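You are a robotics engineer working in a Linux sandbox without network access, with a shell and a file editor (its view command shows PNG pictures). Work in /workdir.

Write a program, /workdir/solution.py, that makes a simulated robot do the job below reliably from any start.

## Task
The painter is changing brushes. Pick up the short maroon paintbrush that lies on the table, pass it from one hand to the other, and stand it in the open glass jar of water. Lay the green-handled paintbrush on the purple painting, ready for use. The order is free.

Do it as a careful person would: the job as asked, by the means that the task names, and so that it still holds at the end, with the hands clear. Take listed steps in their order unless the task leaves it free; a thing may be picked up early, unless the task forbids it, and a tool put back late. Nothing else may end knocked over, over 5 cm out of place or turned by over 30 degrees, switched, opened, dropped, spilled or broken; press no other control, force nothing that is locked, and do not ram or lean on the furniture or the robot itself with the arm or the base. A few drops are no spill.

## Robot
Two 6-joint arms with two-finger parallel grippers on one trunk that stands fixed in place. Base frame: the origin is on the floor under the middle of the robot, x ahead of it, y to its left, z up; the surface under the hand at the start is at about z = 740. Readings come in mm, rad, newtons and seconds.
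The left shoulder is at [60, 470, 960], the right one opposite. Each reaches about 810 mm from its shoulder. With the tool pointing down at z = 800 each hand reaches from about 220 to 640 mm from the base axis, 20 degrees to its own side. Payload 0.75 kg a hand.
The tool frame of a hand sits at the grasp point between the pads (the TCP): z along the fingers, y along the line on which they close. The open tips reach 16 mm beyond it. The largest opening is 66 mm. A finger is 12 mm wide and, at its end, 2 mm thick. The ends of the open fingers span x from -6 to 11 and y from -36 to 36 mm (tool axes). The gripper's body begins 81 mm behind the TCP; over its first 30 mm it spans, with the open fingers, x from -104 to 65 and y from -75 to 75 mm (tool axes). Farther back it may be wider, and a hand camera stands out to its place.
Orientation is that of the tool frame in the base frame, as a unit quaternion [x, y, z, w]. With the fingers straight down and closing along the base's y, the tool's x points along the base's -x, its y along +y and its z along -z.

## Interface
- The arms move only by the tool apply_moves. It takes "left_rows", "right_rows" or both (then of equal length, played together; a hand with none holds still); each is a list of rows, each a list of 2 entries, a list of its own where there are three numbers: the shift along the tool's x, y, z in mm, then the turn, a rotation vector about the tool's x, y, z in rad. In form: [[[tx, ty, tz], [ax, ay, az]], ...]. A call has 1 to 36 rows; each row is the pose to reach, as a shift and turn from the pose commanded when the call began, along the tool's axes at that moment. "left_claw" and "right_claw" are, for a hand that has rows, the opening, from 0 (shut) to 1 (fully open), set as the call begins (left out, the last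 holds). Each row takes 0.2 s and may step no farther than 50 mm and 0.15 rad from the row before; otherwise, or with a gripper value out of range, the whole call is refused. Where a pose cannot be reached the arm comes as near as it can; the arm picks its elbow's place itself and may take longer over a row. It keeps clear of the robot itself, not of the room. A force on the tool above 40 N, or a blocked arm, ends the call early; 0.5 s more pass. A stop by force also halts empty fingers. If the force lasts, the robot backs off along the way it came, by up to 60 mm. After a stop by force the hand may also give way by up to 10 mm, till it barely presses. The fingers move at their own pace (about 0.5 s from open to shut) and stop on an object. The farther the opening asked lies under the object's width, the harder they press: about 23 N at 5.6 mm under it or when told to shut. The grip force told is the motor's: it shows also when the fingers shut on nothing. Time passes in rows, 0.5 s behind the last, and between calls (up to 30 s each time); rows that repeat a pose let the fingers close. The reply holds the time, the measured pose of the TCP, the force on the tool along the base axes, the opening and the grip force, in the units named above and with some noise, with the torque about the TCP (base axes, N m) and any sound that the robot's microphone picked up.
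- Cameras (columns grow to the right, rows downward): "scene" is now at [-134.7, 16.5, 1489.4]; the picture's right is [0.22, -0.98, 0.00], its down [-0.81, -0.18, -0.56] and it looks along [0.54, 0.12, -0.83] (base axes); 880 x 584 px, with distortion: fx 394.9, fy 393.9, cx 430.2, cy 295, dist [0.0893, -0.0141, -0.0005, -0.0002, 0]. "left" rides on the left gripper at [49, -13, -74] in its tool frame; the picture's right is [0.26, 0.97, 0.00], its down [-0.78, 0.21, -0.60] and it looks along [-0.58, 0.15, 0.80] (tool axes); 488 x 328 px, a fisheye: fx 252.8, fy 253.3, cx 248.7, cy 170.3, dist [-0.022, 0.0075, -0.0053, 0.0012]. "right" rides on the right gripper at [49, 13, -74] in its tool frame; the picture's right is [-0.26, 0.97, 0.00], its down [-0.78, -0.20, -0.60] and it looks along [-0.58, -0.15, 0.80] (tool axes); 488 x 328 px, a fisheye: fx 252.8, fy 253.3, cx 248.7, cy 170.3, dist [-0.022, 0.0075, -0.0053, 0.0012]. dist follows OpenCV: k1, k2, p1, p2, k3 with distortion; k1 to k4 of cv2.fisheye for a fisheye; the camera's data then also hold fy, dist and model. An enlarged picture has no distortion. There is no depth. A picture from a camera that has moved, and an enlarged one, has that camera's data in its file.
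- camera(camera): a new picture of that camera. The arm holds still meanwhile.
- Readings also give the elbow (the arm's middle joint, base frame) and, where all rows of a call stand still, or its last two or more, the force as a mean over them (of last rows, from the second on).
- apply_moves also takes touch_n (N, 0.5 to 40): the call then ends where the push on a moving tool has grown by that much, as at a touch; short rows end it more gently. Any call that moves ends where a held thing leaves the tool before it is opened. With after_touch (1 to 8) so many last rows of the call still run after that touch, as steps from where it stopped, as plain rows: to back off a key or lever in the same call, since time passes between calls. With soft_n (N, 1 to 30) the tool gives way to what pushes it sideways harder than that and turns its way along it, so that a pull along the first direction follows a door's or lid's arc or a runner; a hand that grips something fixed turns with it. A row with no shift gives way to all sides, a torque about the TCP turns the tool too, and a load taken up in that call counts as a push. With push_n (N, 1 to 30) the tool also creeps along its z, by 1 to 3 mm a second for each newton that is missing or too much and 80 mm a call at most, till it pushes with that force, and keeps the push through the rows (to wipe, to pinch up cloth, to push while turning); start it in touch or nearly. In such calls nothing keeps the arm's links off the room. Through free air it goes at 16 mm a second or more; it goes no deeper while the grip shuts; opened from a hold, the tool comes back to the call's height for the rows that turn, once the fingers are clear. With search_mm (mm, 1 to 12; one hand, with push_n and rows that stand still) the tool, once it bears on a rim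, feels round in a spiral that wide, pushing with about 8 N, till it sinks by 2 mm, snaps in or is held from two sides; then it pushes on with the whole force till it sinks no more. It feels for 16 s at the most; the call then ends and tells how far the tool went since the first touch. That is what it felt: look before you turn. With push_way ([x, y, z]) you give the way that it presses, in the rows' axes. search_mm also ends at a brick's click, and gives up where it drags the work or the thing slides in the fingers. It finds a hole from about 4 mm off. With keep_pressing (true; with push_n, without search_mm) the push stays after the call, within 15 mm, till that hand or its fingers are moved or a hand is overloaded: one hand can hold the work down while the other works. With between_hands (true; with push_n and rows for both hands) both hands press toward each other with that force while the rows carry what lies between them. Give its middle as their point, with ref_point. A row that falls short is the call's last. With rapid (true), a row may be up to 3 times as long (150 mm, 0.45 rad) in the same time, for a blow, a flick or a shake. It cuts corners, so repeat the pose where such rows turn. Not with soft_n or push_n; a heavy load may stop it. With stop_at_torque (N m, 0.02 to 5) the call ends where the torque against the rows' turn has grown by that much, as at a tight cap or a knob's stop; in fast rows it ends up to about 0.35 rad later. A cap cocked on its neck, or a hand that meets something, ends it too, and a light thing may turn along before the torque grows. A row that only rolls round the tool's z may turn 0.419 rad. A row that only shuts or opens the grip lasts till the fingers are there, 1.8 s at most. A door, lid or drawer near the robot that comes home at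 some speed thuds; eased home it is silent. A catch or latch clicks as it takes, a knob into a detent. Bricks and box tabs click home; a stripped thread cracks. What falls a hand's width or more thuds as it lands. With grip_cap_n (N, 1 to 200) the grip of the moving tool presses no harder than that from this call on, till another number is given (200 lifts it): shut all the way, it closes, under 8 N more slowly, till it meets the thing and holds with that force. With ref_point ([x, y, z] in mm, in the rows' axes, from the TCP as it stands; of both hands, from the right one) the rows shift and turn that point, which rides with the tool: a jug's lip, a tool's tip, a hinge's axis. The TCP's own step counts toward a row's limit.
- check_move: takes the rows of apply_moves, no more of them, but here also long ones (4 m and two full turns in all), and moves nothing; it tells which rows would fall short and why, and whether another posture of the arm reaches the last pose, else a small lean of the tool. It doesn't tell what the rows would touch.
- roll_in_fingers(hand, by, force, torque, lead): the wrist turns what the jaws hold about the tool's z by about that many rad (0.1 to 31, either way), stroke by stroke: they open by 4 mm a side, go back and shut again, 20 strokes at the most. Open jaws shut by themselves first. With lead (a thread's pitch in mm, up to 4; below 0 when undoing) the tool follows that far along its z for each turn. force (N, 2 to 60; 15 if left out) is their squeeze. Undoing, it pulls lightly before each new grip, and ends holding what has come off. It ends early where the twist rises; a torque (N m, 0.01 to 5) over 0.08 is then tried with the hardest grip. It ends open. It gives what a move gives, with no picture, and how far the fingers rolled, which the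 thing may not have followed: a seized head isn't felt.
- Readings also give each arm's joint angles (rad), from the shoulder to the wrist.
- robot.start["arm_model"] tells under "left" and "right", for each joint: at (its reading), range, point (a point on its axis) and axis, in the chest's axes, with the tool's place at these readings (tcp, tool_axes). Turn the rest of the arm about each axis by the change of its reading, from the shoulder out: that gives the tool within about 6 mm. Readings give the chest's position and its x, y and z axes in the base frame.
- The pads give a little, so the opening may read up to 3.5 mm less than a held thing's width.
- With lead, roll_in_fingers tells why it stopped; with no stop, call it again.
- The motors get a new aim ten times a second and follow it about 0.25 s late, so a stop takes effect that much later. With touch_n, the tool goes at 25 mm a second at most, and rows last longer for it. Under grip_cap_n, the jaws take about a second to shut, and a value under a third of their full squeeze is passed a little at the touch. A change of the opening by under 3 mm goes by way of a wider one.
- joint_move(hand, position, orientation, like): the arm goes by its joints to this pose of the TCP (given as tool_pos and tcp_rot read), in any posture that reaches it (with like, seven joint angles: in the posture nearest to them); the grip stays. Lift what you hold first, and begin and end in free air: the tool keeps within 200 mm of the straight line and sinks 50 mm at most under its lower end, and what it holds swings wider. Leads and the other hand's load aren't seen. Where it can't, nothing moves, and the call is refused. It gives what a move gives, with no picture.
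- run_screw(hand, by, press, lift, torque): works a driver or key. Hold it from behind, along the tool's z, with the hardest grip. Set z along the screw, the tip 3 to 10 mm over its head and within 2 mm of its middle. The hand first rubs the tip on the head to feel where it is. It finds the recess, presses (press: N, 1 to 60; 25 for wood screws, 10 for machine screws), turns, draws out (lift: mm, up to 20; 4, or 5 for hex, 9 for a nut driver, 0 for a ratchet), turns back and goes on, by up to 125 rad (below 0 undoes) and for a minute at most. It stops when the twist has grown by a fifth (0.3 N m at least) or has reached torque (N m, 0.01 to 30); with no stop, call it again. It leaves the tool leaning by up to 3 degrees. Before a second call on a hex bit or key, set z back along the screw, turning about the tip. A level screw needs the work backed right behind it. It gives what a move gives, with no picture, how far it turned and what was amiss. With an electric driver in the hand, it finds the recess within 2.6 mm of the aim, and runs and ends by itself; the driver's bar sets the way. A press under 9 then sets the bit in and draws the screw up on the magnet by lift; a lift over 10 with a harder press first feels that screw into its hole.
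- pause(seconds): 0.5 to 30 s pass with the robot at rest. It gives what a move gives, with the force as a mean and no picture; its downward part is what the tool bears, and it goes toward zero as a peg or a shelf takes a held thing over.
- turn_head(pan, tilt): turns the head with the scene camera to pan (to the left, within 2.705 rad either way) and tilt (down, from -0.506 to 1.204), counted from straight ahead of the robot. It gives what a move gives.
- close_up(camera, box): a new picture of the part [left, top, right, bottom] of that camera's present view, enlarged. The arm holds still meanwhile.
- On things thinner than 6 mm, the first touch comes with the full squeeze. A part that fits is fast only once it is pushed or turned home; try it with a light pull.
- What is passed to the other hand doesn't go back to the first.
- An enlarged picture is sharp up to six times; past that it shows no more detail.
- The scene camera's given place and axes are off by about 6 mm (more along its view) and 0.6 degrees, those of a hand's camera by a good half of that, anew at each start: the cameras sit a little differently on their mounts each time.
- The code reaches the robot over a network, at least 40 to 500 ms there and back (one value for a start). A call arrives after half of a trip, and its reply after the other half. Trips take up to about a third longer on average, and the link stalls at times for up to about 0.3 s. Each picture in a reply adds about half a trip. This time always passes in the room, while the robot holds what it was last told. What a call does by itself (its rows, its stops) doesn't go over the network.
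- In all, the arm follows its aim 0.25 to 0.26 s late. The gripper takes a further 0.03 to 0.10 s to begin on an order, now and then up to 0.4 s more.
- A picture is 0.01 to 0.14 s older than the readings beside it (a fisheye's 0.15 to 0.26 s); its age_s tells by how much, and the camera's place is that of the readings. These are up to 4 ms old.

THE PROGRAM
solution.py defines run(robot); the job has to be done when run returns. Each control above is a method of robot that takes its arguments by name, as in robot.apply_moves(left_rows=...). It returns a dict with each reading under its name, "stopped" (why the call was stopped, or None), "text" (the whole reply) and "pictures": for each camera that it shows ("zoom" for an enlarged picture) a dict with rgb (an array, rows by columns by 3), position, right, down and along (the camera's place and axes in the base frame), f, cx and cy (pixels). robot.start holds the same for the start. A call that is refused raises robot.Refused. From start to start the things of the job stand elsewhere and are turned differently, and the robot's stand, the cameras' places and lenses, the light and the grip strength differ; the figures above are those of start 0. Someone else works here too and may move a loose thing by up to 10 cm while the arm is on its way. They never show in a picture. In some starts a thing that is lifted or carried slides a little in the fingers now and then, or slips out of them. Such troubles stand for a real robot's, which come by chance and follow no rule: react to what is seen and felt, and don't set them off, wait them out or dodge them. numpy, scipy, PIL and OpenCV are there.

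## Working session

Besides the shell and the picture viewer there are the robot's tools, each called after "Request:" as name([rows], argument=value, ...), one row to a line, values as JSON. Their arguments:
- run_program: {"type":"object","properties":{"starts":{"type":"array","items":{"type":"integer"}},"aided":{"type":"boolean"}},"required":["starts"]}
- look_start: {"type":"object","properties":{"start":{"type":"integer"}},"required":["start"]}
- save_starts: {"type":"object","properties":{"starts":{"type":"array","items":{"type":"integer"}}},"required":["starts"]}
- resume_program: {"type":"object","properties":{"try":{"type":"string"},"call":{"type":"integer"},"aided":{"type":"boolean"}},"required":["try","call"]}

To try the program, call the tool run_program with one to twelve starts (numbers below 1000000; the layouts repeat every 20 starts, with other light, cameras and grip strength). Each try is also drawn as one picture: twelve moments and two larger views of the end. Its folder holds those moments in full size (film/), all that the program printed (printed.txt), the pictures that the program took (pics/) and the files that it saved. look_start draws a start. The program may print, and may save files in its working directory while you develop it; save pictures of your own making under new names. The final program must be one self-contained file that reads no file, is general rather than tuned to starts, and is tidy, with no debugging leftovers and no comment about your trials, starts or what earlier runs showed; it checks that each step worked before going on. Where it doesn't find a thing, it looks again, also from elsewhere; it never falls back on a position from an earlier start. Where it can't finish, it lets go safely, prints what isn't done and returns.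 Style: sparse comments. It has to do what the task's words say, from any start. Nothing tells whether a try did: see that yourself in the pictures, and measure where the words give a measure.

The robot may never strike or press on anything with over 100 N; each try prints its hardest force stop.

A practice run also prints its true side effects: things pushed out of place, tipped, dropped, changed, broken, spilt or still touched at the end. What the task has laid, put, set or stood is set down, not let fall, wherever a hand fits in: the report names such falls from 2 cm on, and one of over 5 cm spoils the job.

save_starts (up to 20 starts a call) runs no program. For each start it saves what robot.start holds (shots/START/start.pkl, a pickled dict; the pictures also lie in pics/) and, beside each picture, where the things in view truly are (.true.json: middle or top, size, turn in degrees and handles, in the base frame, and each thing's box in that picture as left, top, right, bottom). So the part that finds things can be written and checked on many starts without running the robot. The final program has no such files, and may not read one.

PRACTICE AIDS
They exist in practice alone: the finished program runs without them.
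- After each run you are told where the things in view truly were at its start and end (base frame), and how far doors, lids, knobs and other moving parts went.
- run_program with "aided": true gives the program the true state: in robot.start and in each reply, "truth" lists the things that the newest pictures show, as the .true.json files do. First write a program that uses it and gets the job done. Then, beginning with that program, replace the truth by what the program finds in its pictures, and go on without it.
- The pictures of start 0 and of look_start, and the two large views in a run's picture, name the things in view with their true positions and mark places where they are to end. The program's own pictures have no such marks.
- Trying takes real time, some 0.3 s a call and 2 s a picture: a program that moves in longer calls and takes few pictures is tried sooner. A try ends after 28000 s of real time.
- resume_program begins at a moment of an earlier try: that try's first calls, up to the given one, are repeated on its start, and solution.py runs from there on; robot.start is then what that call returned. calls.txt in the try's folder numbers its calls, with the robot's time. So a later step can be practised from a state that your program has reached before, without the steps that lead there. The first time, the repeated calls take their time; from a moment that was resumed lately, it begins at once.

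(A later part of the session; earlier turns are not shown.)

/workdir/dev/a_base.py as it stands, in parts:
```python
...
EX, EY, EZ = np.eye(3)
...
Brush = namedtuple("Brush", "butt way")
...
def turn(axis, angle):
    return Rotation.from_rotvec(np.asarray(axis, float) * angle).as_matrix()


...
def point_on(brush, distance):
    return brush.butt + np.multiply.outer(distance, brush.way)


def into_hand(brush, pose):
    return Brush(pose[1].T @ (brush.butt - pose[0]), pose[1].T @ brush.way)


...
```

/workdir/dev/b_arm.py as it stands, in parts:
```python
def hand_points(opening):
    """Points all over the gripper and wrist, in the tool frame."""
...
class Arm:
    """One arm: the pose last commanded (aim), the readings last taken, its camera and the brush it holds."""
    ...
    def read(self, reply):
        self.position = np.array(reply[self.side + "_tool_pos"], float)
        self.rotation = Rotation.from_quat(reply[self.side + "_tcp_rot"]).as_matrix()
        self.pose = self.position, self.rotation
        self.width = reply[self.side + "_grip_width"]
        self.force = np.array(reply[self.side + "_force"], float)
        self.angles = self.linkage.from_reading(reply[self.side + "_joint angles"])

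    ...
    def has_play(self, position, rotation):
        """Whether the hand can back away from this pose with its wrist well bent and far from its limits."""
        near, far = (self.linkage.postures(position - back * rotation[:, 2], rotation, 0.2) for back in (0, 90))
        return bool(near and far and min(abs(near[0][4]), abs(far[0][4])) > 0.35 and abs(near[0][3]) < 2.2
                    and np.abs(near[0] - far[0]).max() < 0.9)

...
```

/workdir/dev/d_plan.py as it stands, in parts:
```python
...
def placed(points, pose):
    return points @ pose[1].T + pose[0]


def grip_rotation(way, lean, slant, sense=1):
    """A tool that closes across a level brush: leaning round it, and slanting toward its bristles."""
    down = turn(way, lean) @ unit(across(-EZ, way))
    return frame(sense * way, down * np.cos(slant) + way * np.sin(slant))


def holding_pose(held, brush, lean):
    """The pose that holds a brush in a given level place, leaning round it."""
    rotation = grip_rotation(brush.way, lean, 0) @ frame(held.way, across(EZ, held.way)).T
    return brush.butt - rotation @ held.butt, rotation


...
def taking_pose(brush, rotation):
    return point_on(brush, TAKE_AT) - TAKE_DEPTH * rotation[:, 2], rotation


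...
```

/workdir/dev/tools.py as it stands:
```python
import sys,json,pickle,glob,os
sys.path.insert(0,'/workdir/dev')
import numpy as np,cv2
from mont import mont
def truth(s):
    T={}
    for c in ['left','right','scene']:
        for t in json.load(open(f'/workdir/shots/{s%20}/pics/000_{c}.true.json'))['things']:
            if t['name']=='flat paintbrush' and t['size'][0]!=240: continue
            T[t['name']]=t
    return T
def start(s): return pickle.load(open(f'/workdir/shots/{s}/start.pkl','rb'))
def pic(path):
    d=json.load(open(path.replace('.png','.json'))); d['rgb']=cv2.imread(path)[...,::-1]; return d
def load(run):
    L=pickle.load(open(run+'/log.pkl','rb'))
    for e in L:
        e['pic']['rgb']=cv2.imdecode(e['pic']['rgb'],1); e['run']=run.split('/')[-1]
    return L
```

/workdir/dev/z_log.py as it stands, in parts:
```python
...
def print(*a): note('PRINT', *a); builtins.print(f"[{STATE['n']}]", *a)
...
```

View /workdir/runs/009_start41/film.png

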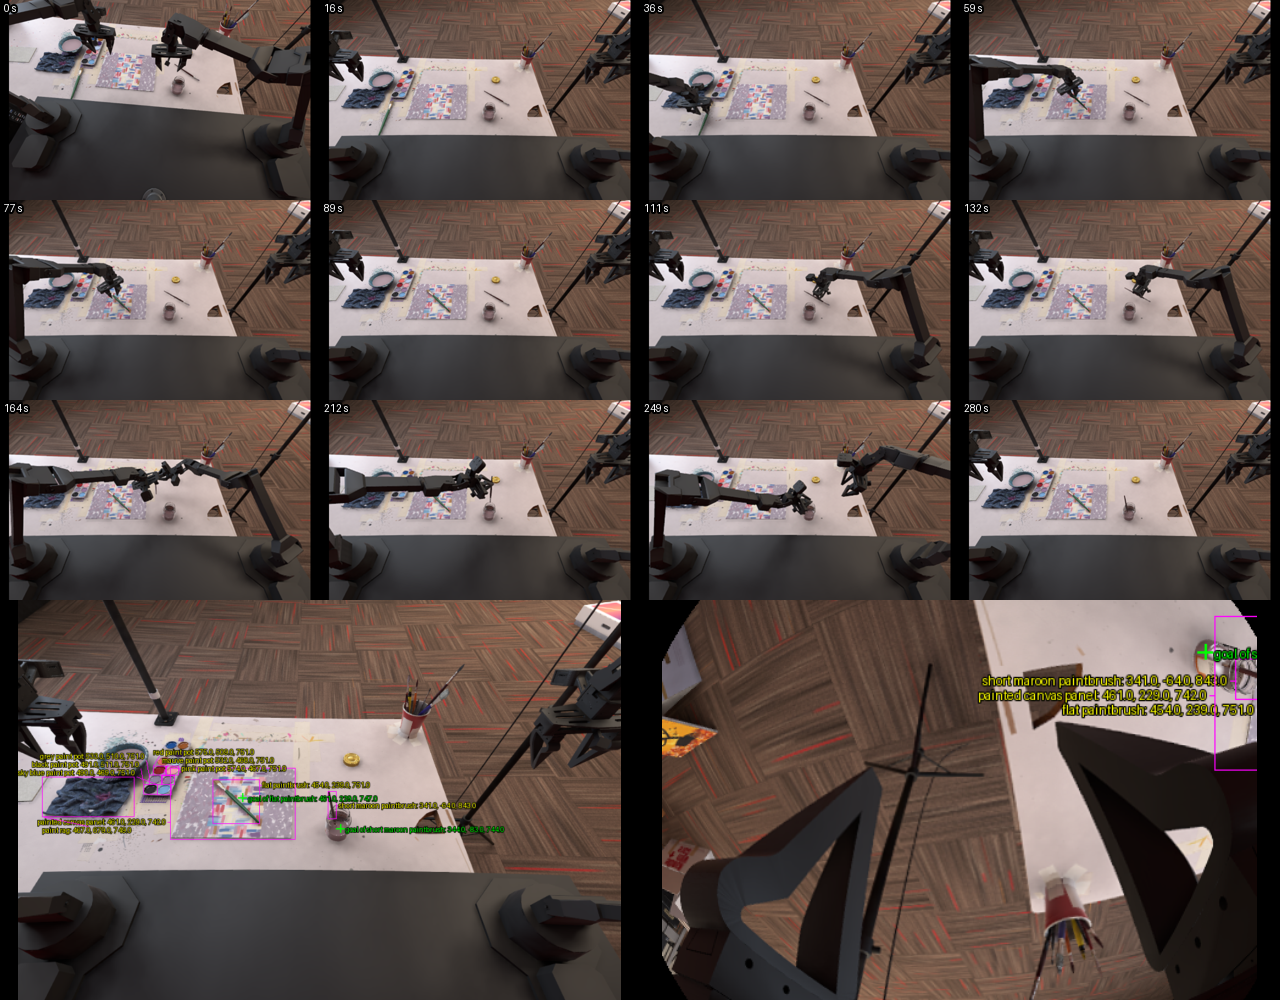

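```bash
cd /workdir; cat > /tmp/h.py <<'E'
exec(open('/workdir/dev/lib.py').read())
import time,types
st=start(11); rb=types.SimpleNamespace(start=st); L,R=Arm(rb,'left'),Arm(rb,'right')
print(R.linkage.low,R.linkage.high)
shape=hand_points(50)
for sense,sl in ((-1,30),(-1,20),(-1,40),(1,-30),(1,20),(-1,-20)):
  b=Brush(0*EX,EX); r=grip_rotation(EX,0,np.radians(sl),sense); held=into_hand(b,(point_on(b,128)-11.5*r[:,2],r))
  gaps=[]
  for ts in (.42,.1,.65):
    gaps.append([int(cKDTree(placed(shape,holding_pose(held,b,np.radians(sp)))).query(placed(shape,taking_pose(b,grip_rotation(EX,0,ts))))[0].min()) for sp in (75,90,105,120,135,150,165)])
  print(sense,sl,gaps)
  for x,y in ((420,-60),(480,60),(540,0)):
    o=[]
    for h in range(-60,61,15):
      way=turn(EZ,np.radians(h))@EX; b=Brush(np.array([x,y,900])-128*way,way)
      g=[l for l in range(15,151,15) if R.has_play(*holding_pose(held,b,np.radians(l)))]
      t=[l for l in range(0,76,15) if L.has_play(*taking_pose(b,grip_rotation(way,-np.radians(l),.42)))]
      if g and t: o.append(f'h{h}:g{g[0]}-{g[-1]},t{t[0]}-{t[-1]}')
    print('  ',x,y,*o)
E
python3 /tmp/h.py
```

```text
[-3.1 -1.8  0.  -3.1 -1.8 -3.1] [3.1 1.2 3.1 3.1 2.2 3.1]
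-1 30 [[1, 4, 8, 12, 19, 23, 27], [0, 2, 8, 16, 19, 23, 26], [3, 4, 5, 10, 16, 23, 28]]
   420 -60 h-60:g15-90,t15-75 h-45:g15-90,t0-60 h-30:g15-90,t0-75 h-15:g15-90,t0-75 h0:g15-90,t0-75 h15:g15-90,t15-75 h30:g15-90,t30-75 h45:g15-90,t45-75
   480 60 h-45:g45-90,t15-75 h-30:g30-105,t0-60 h-15:g30-105,t0-75 h0:g15-105,t0-75 h15:g15-105,t0-75 h30:g15-90,t0-75 h45:g15-60,t15-75 h60:g15-15,t30-75
   540 0 h-60:g60-60,t0-45 h-45:g45-90,t30-75 h-30:g30-105,t0-60 h-15:g15-105,t0-75 h0:g15-105,t0-75 h15:g15-90,t15-75 h30:g15-75,t30-75 h45:g15-45,t45-75
-1 20 [[3, 14, 23, 27, 30, 34, 36], [5, 11, 19, 28, 29, 33, 37], [8, 14, 22, 26, 30, 33, 37]]
   420 -60 h-60:g15-90,t15-75 h-45:g15-90,t0-60 h-30:g15-90,t0-75 h-15:g15-90,t0-75 h0:g15-90,t0-75 h15:g15-90,t15-75 h30:g15-90,t30-75 h45:g15-75,t45-75
   480 60 h-60:g45-90,t0-75 h-45:g45-90,t15-75 h-30:g30-105,t0-60 h-15:g30-105,t0-75 h0:g30-105,t0-75 h15:g30-90,t0-75 h30:g30-75,t0-75
   540 0 h-60:g45-90,t0-45 h-45:g30-105,t30-75 h-30:g30-105,t0-60 h-15:g30-105,t0-75 h0:g15-105,t0-75 h15:g15-90,t15-75 h30:g30-60,t30-75
-1 40 [[2, 2, 3, 3, 10, 13, 16], [1, 4, 3, 7, 10, 14, 16], [2, 2, 4, 3, 8, 13, 18]]
   420 -60 h-60:g30-75,t15-75 h-45:g15-90,t0-60 h-30:g15-90,t0-75 h-15:g15-90,t0-75 h0:g15-90,t0-75 h15:g15-90,t15-75 h30:g60-90,t30-75 h45:g30-90,t45-75
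   480 60 h-45:g60-60,t15-75 h-30:g45-90,t0-60 h-15:g30-105,t0-75 h0:g15-105,t0-75 h15:g15-105,t0-75 h30:g15-105,t0-75 h45:g15-75,t15-75 h60:g15-45,t30-75
   540 0 h-45:g45-90,t30-75 h-30:g30-105,t0-60 h-15:g15-105,t0-75 h0:g15-105,t0-75 h15:g15-105,t15-75 h30:g15-90,t30-75 h45:g15-60,t45-75
1 -30 [[62, 64, 62, 60, 59, 58, 58], [36, 47, 56, 55, 54, 55, 56], [61, 63, 61, 59, 57, 56, 56]]
   420 -60 h-60:g15-90,t15-75 h-45:g15-90,t0-60 h-30:g15-90,t0-75 h-15:g30-90,t0-75 h0:g75-90,t0-75
   480 60 h-60:g30-105,t0-75 h-45:g30-105,t15-75 h-30:g45-90,t0-60
   540 0 h-60:g30-105,t0-45 h-45:g45-90,t30-75 h-30:g60-60,t0-60
1 20 [[7, 16, 28, 32, 33, 34, 36], [5, 11, 19, 29, 33, 35, 37], [5, 11, 22, 33, 32, 33, 37]]
   420 -60 h-60:g15-90,t15-75 h-45:g15-90,t0-60 h-30:g15-90,t0-75 h-15:g15-90,t0-75 h0:g15-90,t0-75 h15:g15-90,t15-75 h30:g45-90,t30-75 h45:g30-75,t45-75
   480 60 h-60:g45-90,t0-75 h-45:g45-90,t15-75 h-30:g30-105,t0-60 h-15:g30-105,t0-75 h0:g30-105,t0-75 h15:g30-90,t0-75 h30:g75-75,t0-75
   540 0 h-60:g45-90,t0-45 h-45:g30-105,t30-75 h-30:g30-105,t0-60 h-15:g30-105,t0-75 h0:g15-105,t0-75 h15:g15-90,t15-75
-1 -20 [[59, 62, 62, 60, 59, 58, 58], [31, 44, 54, 55, 55, 55, 56], [59, 61, 61, 59, 57, 57, 56]]
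   420 -60 h-60:g15-90,t15-75 h-45:g15-90,t0-60 h-30:g15-90,t0-75 h-15:g15-90,t0-75 h0:g30-75,t0-75 h15:g45-75,t15-75
   480 60 h-60:g30-105,t0-75 h-45:g30-105,t15-75 h-30:g45-90,t0-60 h-15:g60-60,t0-75
   540 0 h-60:g30-105,t0-45 h-45:g30-105,t30-75 h-30:g45-90,t0-60
```

```bash
cd /workdir; ls dev; cat dev/build.sh; wc -l dev/*.py; cat dev/a_base.py
```

```text
a_base.py
aided_job.py
b_arm.py
build.sh
c_see.py
d_plan.py
e_job.py
lib.py
mont.py
tools.py
z_log.py
#!/bin/sh
cd /workdir/dev; cat a_base.py c_see.py b_arm.py d_plan.py e_job.py "$@" > ../solution.py; python3 -m py_compile ../solution.py; rm -rf ../__pycache__
  217 dev/a_base.py
  134 dev/aided_job.py
  202 dev/b_arm.py
  244 dev/c_see.py
  188 dev/d_plan.py
  372 dev/e_job.py
   31 dev/lib.py
   15 dev/mont.py
   19 dev/tools.py
   61 dev/z_log.py
 1483 total
"""Stand the maroon brush in the jar, by way of a hand-over, and lay the green brush on the painting."""
import itertools
from collections import namedtuple
from contextlib import suppress

import cv2
import numpy as np
from scipy.optimize import least_squares
from scipy.spatial import cKDTree
from scipy.spatial.transform import Rotation

EX, EY, EZ = np.eye(3)
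TABLE_Z = 740.0
TABLE_MIDDLE, TABLE_HALF = np.array([490.0, 0.0, TABLE_Z]), (360, 750)
FINGER_TIP = 16.0
MAX_OPENING = 66.0
TRAVEL_Z = 1010.0
PLATE_X, PLATE_Z = 180.0, 833.0

JAR_RADIUS, RIM_RADIUS = 36.0, 26.3
RIM_Z, JAR_FLOOR_Z = TABLE_Z + 102, TABLE_Z + 4
PAINTING_SIZE = np.array([349.0, 283.0])
PAINTING_Z = TABLE_Z + 4

# Places along a brush count from the butt of its handle.
Kind = namedtuple("Kind", "name length handle thickness belly dark hue")
MAROON = Kind("maroon brush", 200.0, 154.0, 9.0, 128.0, dark=1, hue=0)
GREEN = Kind("green brush", 240.0, 173.0, 14.0, 135.0, dark=0, hue=1)
HANDLE_PROFILE = (0, 0.33, 0.65, 0.76, 0.84, 1), (0.44, 0.66, 0.885, 0.94, 0.93, 0.77)
TAKE_AT, TAKE_DEPTH, TAKE_SLANT, TAKE_OPENING = 52.0, 4.0, 0.42, 50.0
CARRY_HEIGHT = 35.0
BRUSH_SEEN, JAR_SEEN, PAINTING_SEEN = 0.25, 0.24, 0.35
PATIENCE = 7

Brush = namedtuple("Brush", "butt way")
Painting = namedtuple("Painting", "centre axes")


class Setback(Exception):
    """A step did not work; the message says what was seen or felt."""


def unit(v):
    v = np.asarray(v, float)
    return v / np.linalg.norm(v, axis=-1, keepdims=True)


def turn(axis, angle):
    return Rotation.from_rotvec(np.asarray(axis, float) * angle).as_matrix()


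def turn_vector(matrix):
    return Rotation.from_matrix(matrix).as_rotvec()


def across(v, axis):
    return v - np.multiply.outer(v @ axis, axis)


def level(v):
    return across(np.asarray(v, float), EZ)


def length(v):
    return np.linalg.norm(v, axis=-1)


def frame(x, z):
    z = unit(z)
    x = unit(across(np.asarray(x, float), z))
    return np.column_stack([x, np.cross(z, x), z])


def point_on(brush, distance):
    return brush.butt + np.multiply.outer(distance, brush.way)


def into_hand(brush, pose):
    return Brush(pose[1].T @ (brush.butt - pose[0]), pose[1].T @ brush.way)


def from_hand(held, pose):
    return Brush(pose[0] + pose[1] @ held.butt, pose[1] @ held.way)


def box_points(xs, ys, zs, spacing=13):
    ticks = [np.linspace(a, b, int(np.ceil(abs(b - a) / spacing)) + 1) for a, b in (xs, ys, zs)]
    return np.array(list(itertools.product(*ticks)))


class View:
    """A picture with its camera model."""

    def __init__(self, picture):
        self.rgb = np.ascontiguousarray(picture["rgb"], np.uint8)
        self.size = np.array(self.rgb.shape[1::-1])
        self.origin = np.array(picture["position"], float)
        self.axes = np.array([picture["right"], picture["down"], picture["along"]], float)
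        self.focal = np.array([picture["f"], picture.get("fy", picture["f"])], float)
        self.centre = np.array([picture["cx"], picture["cy"]], float)
        self.dist = picture.get("dist")
        self.fisheye = picture.get("model") == "fisheye"
        colours = self.rgb[::4, ::4].reshape(-1, 3)
        order = np.argsort(colours.min(1))
        self.white = np.median(colours[order[int(0.8 * len(order)):int(0.95 * len(order))]], 0).astype(np.float32) + 1

    def project(self, points):
        local = (np.asarray(points, float) - self.origin) @ self.axes.T
        xy = local[..., :2] / np.maximum(local[..., 2:], 1e-3)
        r2 = (xy * xy).sum(-1, keepdims=True)
        if self.fisheye:
            r = np.sqrt(r2) + 1e-9
            angle = np.arctan(r)
            xy = xy / r * angle * np.polyval([*self.dist[3::-1], 1], angle * angle)
        elif self.dist is not None:
            k1, k2, p1, p2, k3 = self.dist
            r2 = np.minimum(r2, 4)
            tangent = np.array([p2, p1])
            xy = xy * (np.polyval([k3, k2, k1, 1], r2) + 2 * (np.clip(xy, -2, 2) @ tangent)[..., None]) + r2 * tangent
        return xy * self.focal + self.centre

    def box(self, points, margin):
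        pixels = self.project(points)
        first = np.clip(pixels.min(0) - margin, 0, self.size - 40)
        return [int(edge) for edge in (*first, *np.clip(pixels.max(0) + margin, first + 40, self.size))]

    def sample(self, points):
        """Colours at a grid of points in space, and which of them lie in the picture."""
        pixels = np.clip(self.project(points), -9, 9999).astype(np.float32)
        colours = cv2.remap(self.rgb, pixels, None, cv2.INTER_LINEAR, borderMode=cv2.BORDER_REPLICATE)
        return colours.astype(np.float32), ((pixels >= 0) & (pixels <= self.size - 1)).all(-1)


class Mosaic:
    """A wide picture, overlaid with enlarged parts of it."""

    def __init__(self, wide, parts):
        self.wide, self.parts, self.origin, self.white = wide, parts, wide.origin, wide.white

    def sample(self, points):
        colours, seen = self.wide.sample(points)
        for part in self.parts:
            sharp, inside = part.sample(points)
            colours[inside] = sharp[inside] * self.white / part.white
        return colours, seen


class Linkage:
    """Closed-form kinematics; angles are waist, shoulder, elbow, forearm roll, wrist and tool roll."""

    JOINTS = [0, 1, 3, 4, 5, 6]

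    def __init__(self, model, chest):
        points = np.array(model["point"], float)
        upper, fore = points[3] - points[1], points[5] - points[3]
        mirror = np.sign(model["axis"][0][2])
        self.signs = np.array([mirror, 1, 1, mirror, 1, mirror])
        self.shoulder = points[1] + np.round(chest)
        self.upper, self.fore, self.hand = length(upper), length(fore), length(model["tcp"] - points[5])
        self.crook = model["at"][3] - np.arccos(unit(upper) @ unit(fore))
        self.low, self.high = np.array(model["range"], float)[self.JOINTS].T

    def from_reading(self, angles):
        return np.array(angles)[self.JOINTS] * self.signs

    def to_reading(self, q):
        return np.insert(q * self.signs, 2, 0.0).tolist()

    def forward(self, q):
        waist = turn(EZ, q[0])
        forearm = waist @ turn(EY, q[1] + q[2])
        rotation = forearm @ turn(EZ, q[3]) @ turn(EY, q[4]) @ turn(EZ, q[5])
        elbow = self.shoulder + self.upper * (waist @ turn(EY, q[1] + self.crook))[:, 2]
        return elbow + self.fore * forearm[:, 2] + self.hand * rotation[:, 2], rotation

    def slack(self, position, rotation):
        """How far the arm is from being fully stretched at this pose."""
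        return self.upper + self.fore - length(position - rotation[:, 2] * self.hand - self.shoulder)

    def postures(self, position, rotation, margin=0.06):
        if self.slack(position, rotation) < 2:
            return []
        wrist = position - rotation[:, 2] * self.hand - self.shoulder
        waist = np.arctan2(wrist[1], wrist[0])
        bend = np.arccos(max((wrist @ wrist - self.upper ** 2 - self.fore ** 2) / (2 * self.upper * self.fore), -1))
        rise = np.arctan2(length(wrist[:2]), wrist[2]) - np.arctan2(self.fore * np.sin(bend),
                                                                  self.upper + self.fore * np.cos(bend))
        m = (turn(EZ, waist) @ turn(EY, rise + bend)).T @ rotation
        rolls = [0.0] if length(m[:2, 2]) < 1e-3 else np.arctan2(m[1, 2], m[0, 2]) + np.array([0, np.pi])
        found = []
        for roll in rolls:
            roll = (roll + np.pi) % (2 * np.pi) - np.pi
            rest = turn(EZ, -roll) @ m
            q = np.array([waist, rise - self.crook, bend + self.crook, roll,
                          np.arctan2(rest[0, 2], rest[2, 2]), np.arctan2(rest[1, 0], rest[1, 1])])
            if (q > self.low + margin).all() and (q < self.high - margin).all():
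                found.append(q)
        return sorted(found, key=lambda q: abs(q[3]))

    def shifted(self, q, place):
        """The posture with the same wrist angles that brings the tool nearest to a place."""
        def miss(change):
            return np.r_[self.forward(q + np.pad(change, (0, 3)))[0] - place, 60 * change]

        straightest = min(self.crook + 0.25 - q[2], -1e-3)
        return q + np.pad(least_squares(miss, np.full(3, 0.01), bounds=([-1, -1, straightest], 1), ftol=1e-3).x, (0, 3))

    def route(self, start, end):
        first, last = self.forward(start)[0], self.forward(end)[0]
        count = int(max(length(last - first) / 35, length((end - start)[3:]) / 0.12)) + 2
        return [self.forward(self.shifted(start + (end - start) * t, first + (last - first) * t))
                for t in np.arange(1, count) / count]

    def radial(self, position, pitch, roll=0.0):
        """The tool in the arm's own plane, which lets the wrist pass through straight without spinning."""
        way = position - self.shoulder
        return turn(EZ, np.arctan2(way[1], way[0])) @ turn(EY, np.pi / 2 + pitch) @ turn(EZ, roll)
```

```bash
cd /workdir; cat dev/e_job.py
```

```text
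class Job:
    def __init__(self, robot):
        self.robot = robot
        self.arms = [Arm(robot, "left"), Arm(robot, "right")]
        self.table = self.jar = self.painting = self.receiver = None
        self.undone = [GREEN, MAROON]
        self.in_work = GREEN
        self.setbacks = {GREEN: 0, MAROON: 0}
        self.set_down = set()
        self.failed_handovers = []

    def other(self, arm):
        return self.arms[arm is self.arms[0]]

    def holder(self):
        return next((arm for arm in self.arms if arm.held), None)

    def surroundings(self):
        return Surroundings(self.table, self.jar, RIM_Z + 100 * (MAROON in self.set_down))

    def close_up(self, points, margin):
        return View(self.robot.close_up(camera="scene", box=self.table.wide.box(points, margin))["pictures"]["zoom"])

    def look_around(self, middle, half):
        return self.close_up(level(middle) + box_points((-half, half), (-half, half), (TABLE_Z, RIM_Z), half), 0)

    def survey(self):
        """Clear the view, picture the table and see which parts of the job hold."""
        for arm in self.arms:
            arm.park()
        self.robot.turn_head(pan=0.0, tilt=0.92)
        self.table = Mosaic(View(self.robot.camera(camera="scene")["pictures"]["scene"]), [])
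        self.table.parts = [self.look_around(TABLE_MIDDLE + y * EY, 310) for y in (-290, 290)]
        score, jar = find_jar(self.table, TABLE_MIDDLE, TABLE_HALF)
        self.jar = jar if score > JAR_SEEN else self.jar
        checks = (GREEN, self.green_lies_on_painting), (MAROON, self.maroon_stands_in_jar)
        self.undone = [kind for kind, check in checks if not (kind in self.set_down and check())]

    def green_lies_on_painting(self):
        score, painting = find_painting(self.table, TABLE_MIDDLE, TABLE_HALF)
        match, brush = find_lying(self.look_around(painting.centre, 190), GREEN, painting.centre, 260)
        return score > PAINTING_SEEN and match > BRUSH_SEEN and painting_margin(brush, painting) > -5

    def maroon_stands_in_jar(self):
        view = self.close_up(self.jar + box_points((-90, 90), (-90, 90), (-40, 120), 180), 0)
        for heading, lean in itertools.product(np.radians(range(0, 360, 45)), (0.2, 0.45)):
            way = turn(EZ, heading) @ turn(EY, lean) @ -EZ
            score, brush, _ = sight_brush(view, MAROON, Brush(self.jar - 95 * way, way), 25, 12, 0.15)
            if score > BRUSH_SEEN and brush.way[2] < -0.75 and self.off_mouth(brush) < RIM_RADIUS + 8:
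                return True
        return False

    def off_mouth(self, brush):
        return length(across(self.jar - brush.butt, brush.way))

    def search(self, name, find, enough):
        """Find a thing in the survey, or else from above with each hand in turn."""
        score, thing = find(self.table, TABLE_MIDDLE, TABLE_HALF)
        if score > enough:
            return thing
        for arm in self.arms:
            for x, y in ((300, 300), (300, 570), (300, 60), (520, 150), (560, 450)):
                middle = np.array([x, arm.outward * y, TRAVEL_Z])
                rotation = arm.linkage.radial(middle, 1.9 if x < 400 else 1.5)
                arm.travel(middle, rotation, opening=MAX_OPENING)
                score, thing = find(arm.look(), middle, 300)
                if score > enough:
                    break
            arm.park()
            if score > enough:
                return thing
        self.setbacks[self.in_work] += 2
        raise Setback(f"the {name} is nowhere to be seen")

    def jar_has_moved(self):
        score, jar = find_jar(self.look_around(self.jar, 150), self.jar, 170)
        moved = score > JAR_SEEN and length(jar - self.jar) > 8
        self.jar = jar if moved else self.jar
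        return moved

    def fetch(self, kind):
        """Pick a brush up with a hand that can go on with it, or else lay it where that becomes possible."""
        self.set_down.discard(kind)
        if self.jar is None:
            self.jar = self.search("jar", find_jar, JAR_SEEN)
        brush = self.search(kind.name, lambda view, *area: find_lying(view, kind, *area), BRUSH_SEEN)
        passed = kind is MAROON and self.receiver is not None
        allowed = [self.receiver] if passed else self.arms
        if kind is GREEN:
            self.painting = self.search("painting", find_painting, PAINTING_SEEN)
            fit = [arm for arm in allowed if length(level(self.painting.centre - arm.linkage.shoulder)) < 790]
        else:
            taken = into_hand(Brush(0 * EX, EX), taking_pose(Brush(0 * EX, EX), grip_rotation(EX, 0, TAKE_SLANT)))
            fit = [arm for arm in allowed if passed or plan_lean(self.other(arm), taken, self.jar) is not None]
        for arms, direct in ((fit, True), (allowed, False)):
            options = [(cost, arm) for arm in arms
                       for cost, _ in plan_grasps(arm, kind, brush, self.surroundings(), passed and direct)[:1]]
            if options:
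                arm = cheapest_first(options)[0][1]
                self.pick(arm, kind, brush, passed and direct)
                if direct:
                    return
                self.put_aside(arm, passed)
                raise Setback(f"the {kind.name} lay awkwardly and was laid down anew")
        raise Setback(f"the {kind.name} lies out of reach")

    def pick(self, arm, kind, brush, for_standing):
        brush, grasp = self.hover(arm, kind, brush, for_standing)
        opening = kind.thickness + 18
        for _ in range(3):
            arm.steer(grasp[0] + 24 * EZ, grasp[1])
            score, seen, _ = sight_brush(arm.look(), kind, brush, 20, [15, 15, 5], [0.1, 0.1, 0.04])
            if score < BRUSH_SEEN or length(point_on(seen, kind.belly) - point_on(brush, kind.belly)) > 25:
                raise Setback(f"the {kind.name} is not under the hand")
            brush, grasp = seen, following(grasp, brush, seen)
            if length(level(grasp[0] - arm.position)) < 4 and abs(arm.rotation[:, 1] @ brush.way) < 0.1:
                break
        arm.glide(arm.aim[0] + level(grasp[0] - arm.position), arm.aim[1], opening=opening)
        if not arm.feel_down(54):
            raise Setback("the fingers did not meet the table")
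        # A leaning hand stands on one finger, and has to sink as the fingers close.
        sink = (opening - kind.thickness) / 2 * abs(arm.rotation[2, 1])
        arm.set_fingers(kind.thickness + 6)
        if sink > 1:
            p, r = arm.aim
            arm.play([(p - (sink + press) * EZ, r) for press in (0, 4, 4, 4, 4, 0, 0)])
        arm.set_fingers(0)
        if not 0.45 < arm.width / kind.thickness < 1.15:
            raise Setback(f"the fingers closed to {arm.width} mm, which is not the {kind.name}")
        arm.kind, arm.held = kind, into_hand(brush, grasp)
        arm.steer(arm.position + CARRY_HEIGHT * EZ, arm.aim[1], 10, 10)
        arm.check_hold()

    def hover(self, arm, kind, brush, for_standing):
        """Find the brush from the hand and bring the hand over it; gives the brush and the grasp."""
        around = self.surroundings()
        height = around.jar_top + 65
        for _ in range(3):
            grasps = plan_grasps(arm, kind, brush, around, for_standing)
            if not grasps:
                break
            arm.travel(*plan_hover(arm, kind, brush, grasps[0][1][1], height), opening=MAX_OPENING)
            self.jar_has_moved()
            view, expected = arm.look(), brush
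            score, brush = find_lying(view, kind, point_on(brush, kind.handle / 2), 210, 1)
            if score < BRUSH_SEEN:
                raise Setback(f"the {arm.side} hand does not see the {kind.name}")
            score, jar = find_jar(view, self.jar, 75, (-8, 0, 8))
            around = Surroundings(view, jar if score > JAR_SEEN else self.jar, around.jar_top)
            grasps = plan_grasps(arm, kind, brush, around, for_standing)
            if grasps and length(brush.butt - expected.butt) < 60:
                position, rotation = grasps[0][1]
                self.carry(arm, (arm.within_reach(level(position) + height * EZ, rotation), rotation))
                arm.glide(position + 45 * EZ, rotation, opening=40)
                return brush, (position, rotation)
        raise Setback(f"the {kind.name} has shifted out of the {arm.side} hand's reach")

    def carry(self, arm, pose):
        """Go to a pose the short way if that is free, else over the top."""
        load = hand_points(arm.width)
        if arm.held:
            load = np.vstack([load, point_on(arm.held, np.linspace(0, arm.kind.length, 9))])
        path, around = blend(arm.aim, pose), self.surroundings()
        rooms = [around.room(placed(load, station)) for station in (arm.aim, *path)]
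        if arm.can_follow(path) and min(rooms) > min(rooms[0], rooms[-1], 15) - 5:
            arm.glide(*pose, 20)
        else:
            arm.travel(*pose, around.jar_top + TRAVEL_Z - RIM_Z)

    def lay(self, arm, pose):
        arm.check_hold()
        arm.steer(pose[0] + 16 * EZ, pose[1], 5)
        if not arm.feel_down(45):
            raise Setback(f"the {arm.kind.name} met nothing to lie on")
        arm.let_go(35, 60 * EZ)

    def put_aside(self, arm, for_standing=False):
        """Lay the held brush on a free part of the table, if need be so that this hand can take it for standing."""
        around, kind = self.surroundings(), arm.kind

        def cost_of(brush):
            bed = point_on(brush, np.linspace(-20, kind.length + 20, 12)) + np.array([[[-25]], [[0]], [[25]]]) * np.cross(EZ, brush.way)
            return 12 * around.clutter(bed.reshape(-1, 3)) + length(level(bed[1, 6]) - [380, 0, 0]) / 150

        middles = box_points((320, 520), (0, arm.outward * 300), (TABLE_Z, TABLE_Z), 60)
        for pose in itertools.islice(plan_layings(arm, middles, cost_of, around), 150):
            if not for_standing or plan_grasps(arm, kind, from_hand(arm.held, pose), around, True):
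                arm.travel(pose[0] + CARRY_HEIGHT * EZ, pose[1], TRAVEL_Z + 50)
                return self.lay(arm, pose)
        raise Setback(f"there is no place to lay the {kind.name}")

    def lay_on_painting(self, arm):
        score, painting = find_painting(self.look_around(TABLE_MIDDLE, 420), TABLE_MIDDLE, TABLE_HALF)
        if score < PAINTING_SEEN:
            painting = self.painting

        def cost_of(brush):
            margin = painting_margin(brush, painting)
            aside = length(level(point_on(brush, GREEN.length / 2) - painting.centre))
            return aside / 80 + 0.05 * max(50 - margin, 0) if margin > 15 else np.inf

        offsets = box_points((-120, 120), (-90, 90), (0, 0), 30)[:, :2]
        pose = next(plan_layings(arm, painting.centre + offsets @ painting.axes, cost_of, self.surroundings()), None)
        if pose is None:
            self.put_aside(arm)
            raise Setback(f"the {arm.side} arm does not reach the painting")
        self.carry(arm, (pose[0] + (CARRY_HEIGHT + 8) * EZ, pose[1]))
        score, now = find_painting(self.look_around(painting.centre, 300), painting.centre, 330)
        if score > PAINTING_SEEN and length(now.centre - painting.centre) > 15:
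            self.painting = now
            raise Setback("the painting has shifted")
        self.lay(arm, pose)
        self.set_down.add(GREEN)

    def hand_over(self, giver):
        taker = self.other(giver)
        self.jar_has_moved()
        giving, taking = plan_handover(giver, taker, self.surroundings(), self.failed_handovers)
        self.failed_handovers.append(taking[0])
        giver.travel(*giving)
        giver.check_hold()
        brush = from_hand(giver.held, giver.pose)
        taking = following(taking, from_hand(giver.held, giving), brush)
        taker.travel(taking[0] - 80 * taking[1][:, 2], taking[1], opening=MAX_OPENING)
        view, reach, spread = taker.look(), 45, 15
        for back in (35, 0, 0, 0, 0):
            score, seen, _ = sight_brush(view, MAROON, brush, reach, spread, spread / 150)
            if score < BRUSH_SEEN:
                raise Setback(f"the {taker.side} hand does not see the brush held out to it")
            taking, brush = taking_pose(seen, following(taking, brush, seen)[1] if back else taking[1]), seen
            if (np.abs(taker.rotation.T @ (taking[0] - taker.position)) < [7, 4, 2.5]).all():
                break
            taker.set_fingers(TAKE_OPENING)
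            taker.steer(taking[0] - back * taking[1][:, 2], taking[1], 2 + back / 10)
            view, reach, spread = taker.look(point_on(brush, [-12, 100])), 18, 8
        else:
            raise Setback(f"the {taker.side} hand did not come round the brush")
        taker.set_fingers(0)
        if not 3.5 < taker.width < 9:
            raise Setback(f"the {taker.side} fingers closed to {taker.width} mm, which is no sure hold")
        taker.kind, taker.held, self.receiver = MAROON, into_hand(brush, taking_pose(brush, taker.rotation)), taker
        giver.let_go(35, -70 * giver.aim[1][:, 2])
        giver.park()
        taker.rest()
        taker.check_hold()

    def stand_in_jar(self, arm):
        self.jar_has_moved()
        lean = plan_lean(arm, arm.held, self.jar)
        if lean is None:
            raise Setback(f"the {arm.side} arm does not reach the jar")
        position, rotation = dipping_pose(arm, arm.held, self.jar, RIM_Z + 45, lean)
        arm.travel(position, rotation, position[2] + 40)
        arm.check_hold()
        self.take_viewpoint(arm, [(1, self.table.origin)])
        for height, tolerance in ((RIM_Z + 22, 7), (RIM_Z - 25, 11)):
            for _ in range(4):
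                brush = self.sight_over_jar(arm)
                if self.off_mouth(brush) < tolerance and abs(point_on(brush, MAROON.length)[2] - height) < 15:
                    break
                if height < RIM_Z and self.off_mouth(brush) > RIM_RADIUS:
                    raise Setback("the brush has missed the jar's mouth")
                arm.steer(*dipping_pose(arm, arm.held, self.jar, height, lean), step=8)
            else:
                raise Setback("the brush does not come over the jar's mouth")
            arm.steer(*dipping_pose(arm, arm.held, self.jar, height - 50, lean), step=8)
        arm.feel_down(48)
        if point_on(from_hand(arm.held, arm.pose), MAROON.length)[2] > JAR_FLOOR_Z + 18:
            raise Setback("the brush does not go down to the jar's bottom")
        self.set_down.add(MAROON)
        arm.let_go(MAX_OPENING, 70 * EZ - 45 * arm.aim[1][:, 2])
        self.withdraw(self.other(arm))
        arm.rise(TRAVEL_Z + 40)

    def take_viewpoint(self, holder, known_views):
        helper = self.other(holder)
        position, entry, rotation = plan_viewpoint(helper, holder, self.jar, known_views)
        self.withdraw(helper)
        helper.swing(entry, rotation)
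        helper.glide(position, rotation)

    def sight_over_jar(self, arm):
        """Locate the held brush relative to the jar from two sides."""
        helper = self.other(arm)
        arm.rest()
        guess = from_hand(arm.held, arm.pose)
        scope = np.array([guess.butt, self.jar - 50 * EZ])
        sightings = self.sight_with_jar(self.close_up(scope, 30), guess, [0], 10)
        for _ in range(3):
            sightings += self.sight_with_jar(helper.look(scope, 45), guess, range(-16, 17, 8), 45)
            if len(sightings) > 1:
                brush = fit_brush(MAROON, sightings, guess, 12, 0.1)
                arm.held = into_hand(brush, arm.pose)
                return brush
            if self.jar_has_moved():
                raise Setback("the jar has shifted")
            self.take_viewpoint(arm, [(1, sighting.origin) for sighting in sightings] + [(0.8, helper.position)])
        raise Setback("brush and jar cannot be seen together from two sides")

    def sight_with_jar(self, view, guess, height_errors, camera_error):
        """The brush's sighting, if any, with the camera shifted so that it sees the jar in its known place."""
        jar_score, jar = find_jar(view, self.jar, 90, height_errors)
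        score, _, sighting = sight_brush(view, MAROON, guess, 40, 15, 0.1)
        if jar_score < JAR_SEEN or score < BRUSH_SEEN or length(jar - self.jar) > camera_error:
            return []
        return [sighting._replace(origin=sighting.origin + self.jar - jar)]

    def withdraw(self, arm):
        """Take an empty hand back from whatever it is at, and park it."""
        if not arm.parked:
            position, rotation = arm.aim
            pose = arm.within_reach(position - 60 * rotation[:, 2], rotation), rotation
            arm.set_fingers(max(arm.width, 35))
            if arm.can_follow(blend(arm.aim, pose)):
                arm.glide(*pose, 15)
            arm.park()

    def recover(self):
        for arm in sorted(self.arms, key=lambda arm: bool(arm.held)):
            arm.rest()
            if arm.held:
                with suppress(Setback):
                    arm.check_hold()
            if not arm.held:
                self.withdraw(arm)

    def step(self):
        """Do the next stage of the job; tells whether there was one."""
        arm = self.holder()
        if arm is None:
            self.survey()
            kinds = [kind for kind in self.undone if self.setbacks[kind] < PATIENCE]
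            if not kinds:
                return False
            self.in_work = kinds[0]
            self.setbacks[self.in_work] += self.in_work in self.set_down
            self.fetch(self.in_work)
        elif self.setbacks[arm.kind] >= PATIENCE:
            self.put_aside(arm)
        elif arm.kind is GREEN:
            self.lay_on_painting(arm)
        elif arm is self.receiver:
            self.stand_in_jar(arm)
        else:
            self.hand_over(arm)
        return True

    def run(self):
        upset = False
        while sum(self.setbacks.values()) < 2 * PATIENCE + 6:
            try:
                if upset:
                    self.recover()
                upset = False
                if not self.step():
                    break
            except (Setback, self.robot.Refused) as setback:
                print("Setback:", setback)
                self.setbacks[self.in_work] += 1
                upset = True
        if GREEN in self.undone:
            print("Not done: the green brush was not seen lying on the painting.")
        if MAROON in self.undone:
            print("Not done: the maroon brush was not seen standing in the jar.")
        if not self.undone:
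            print("Done: the green brush lies on the painting and the maroon brush stands in the jar.")


def run(robot):
    Job(robot).run()
```

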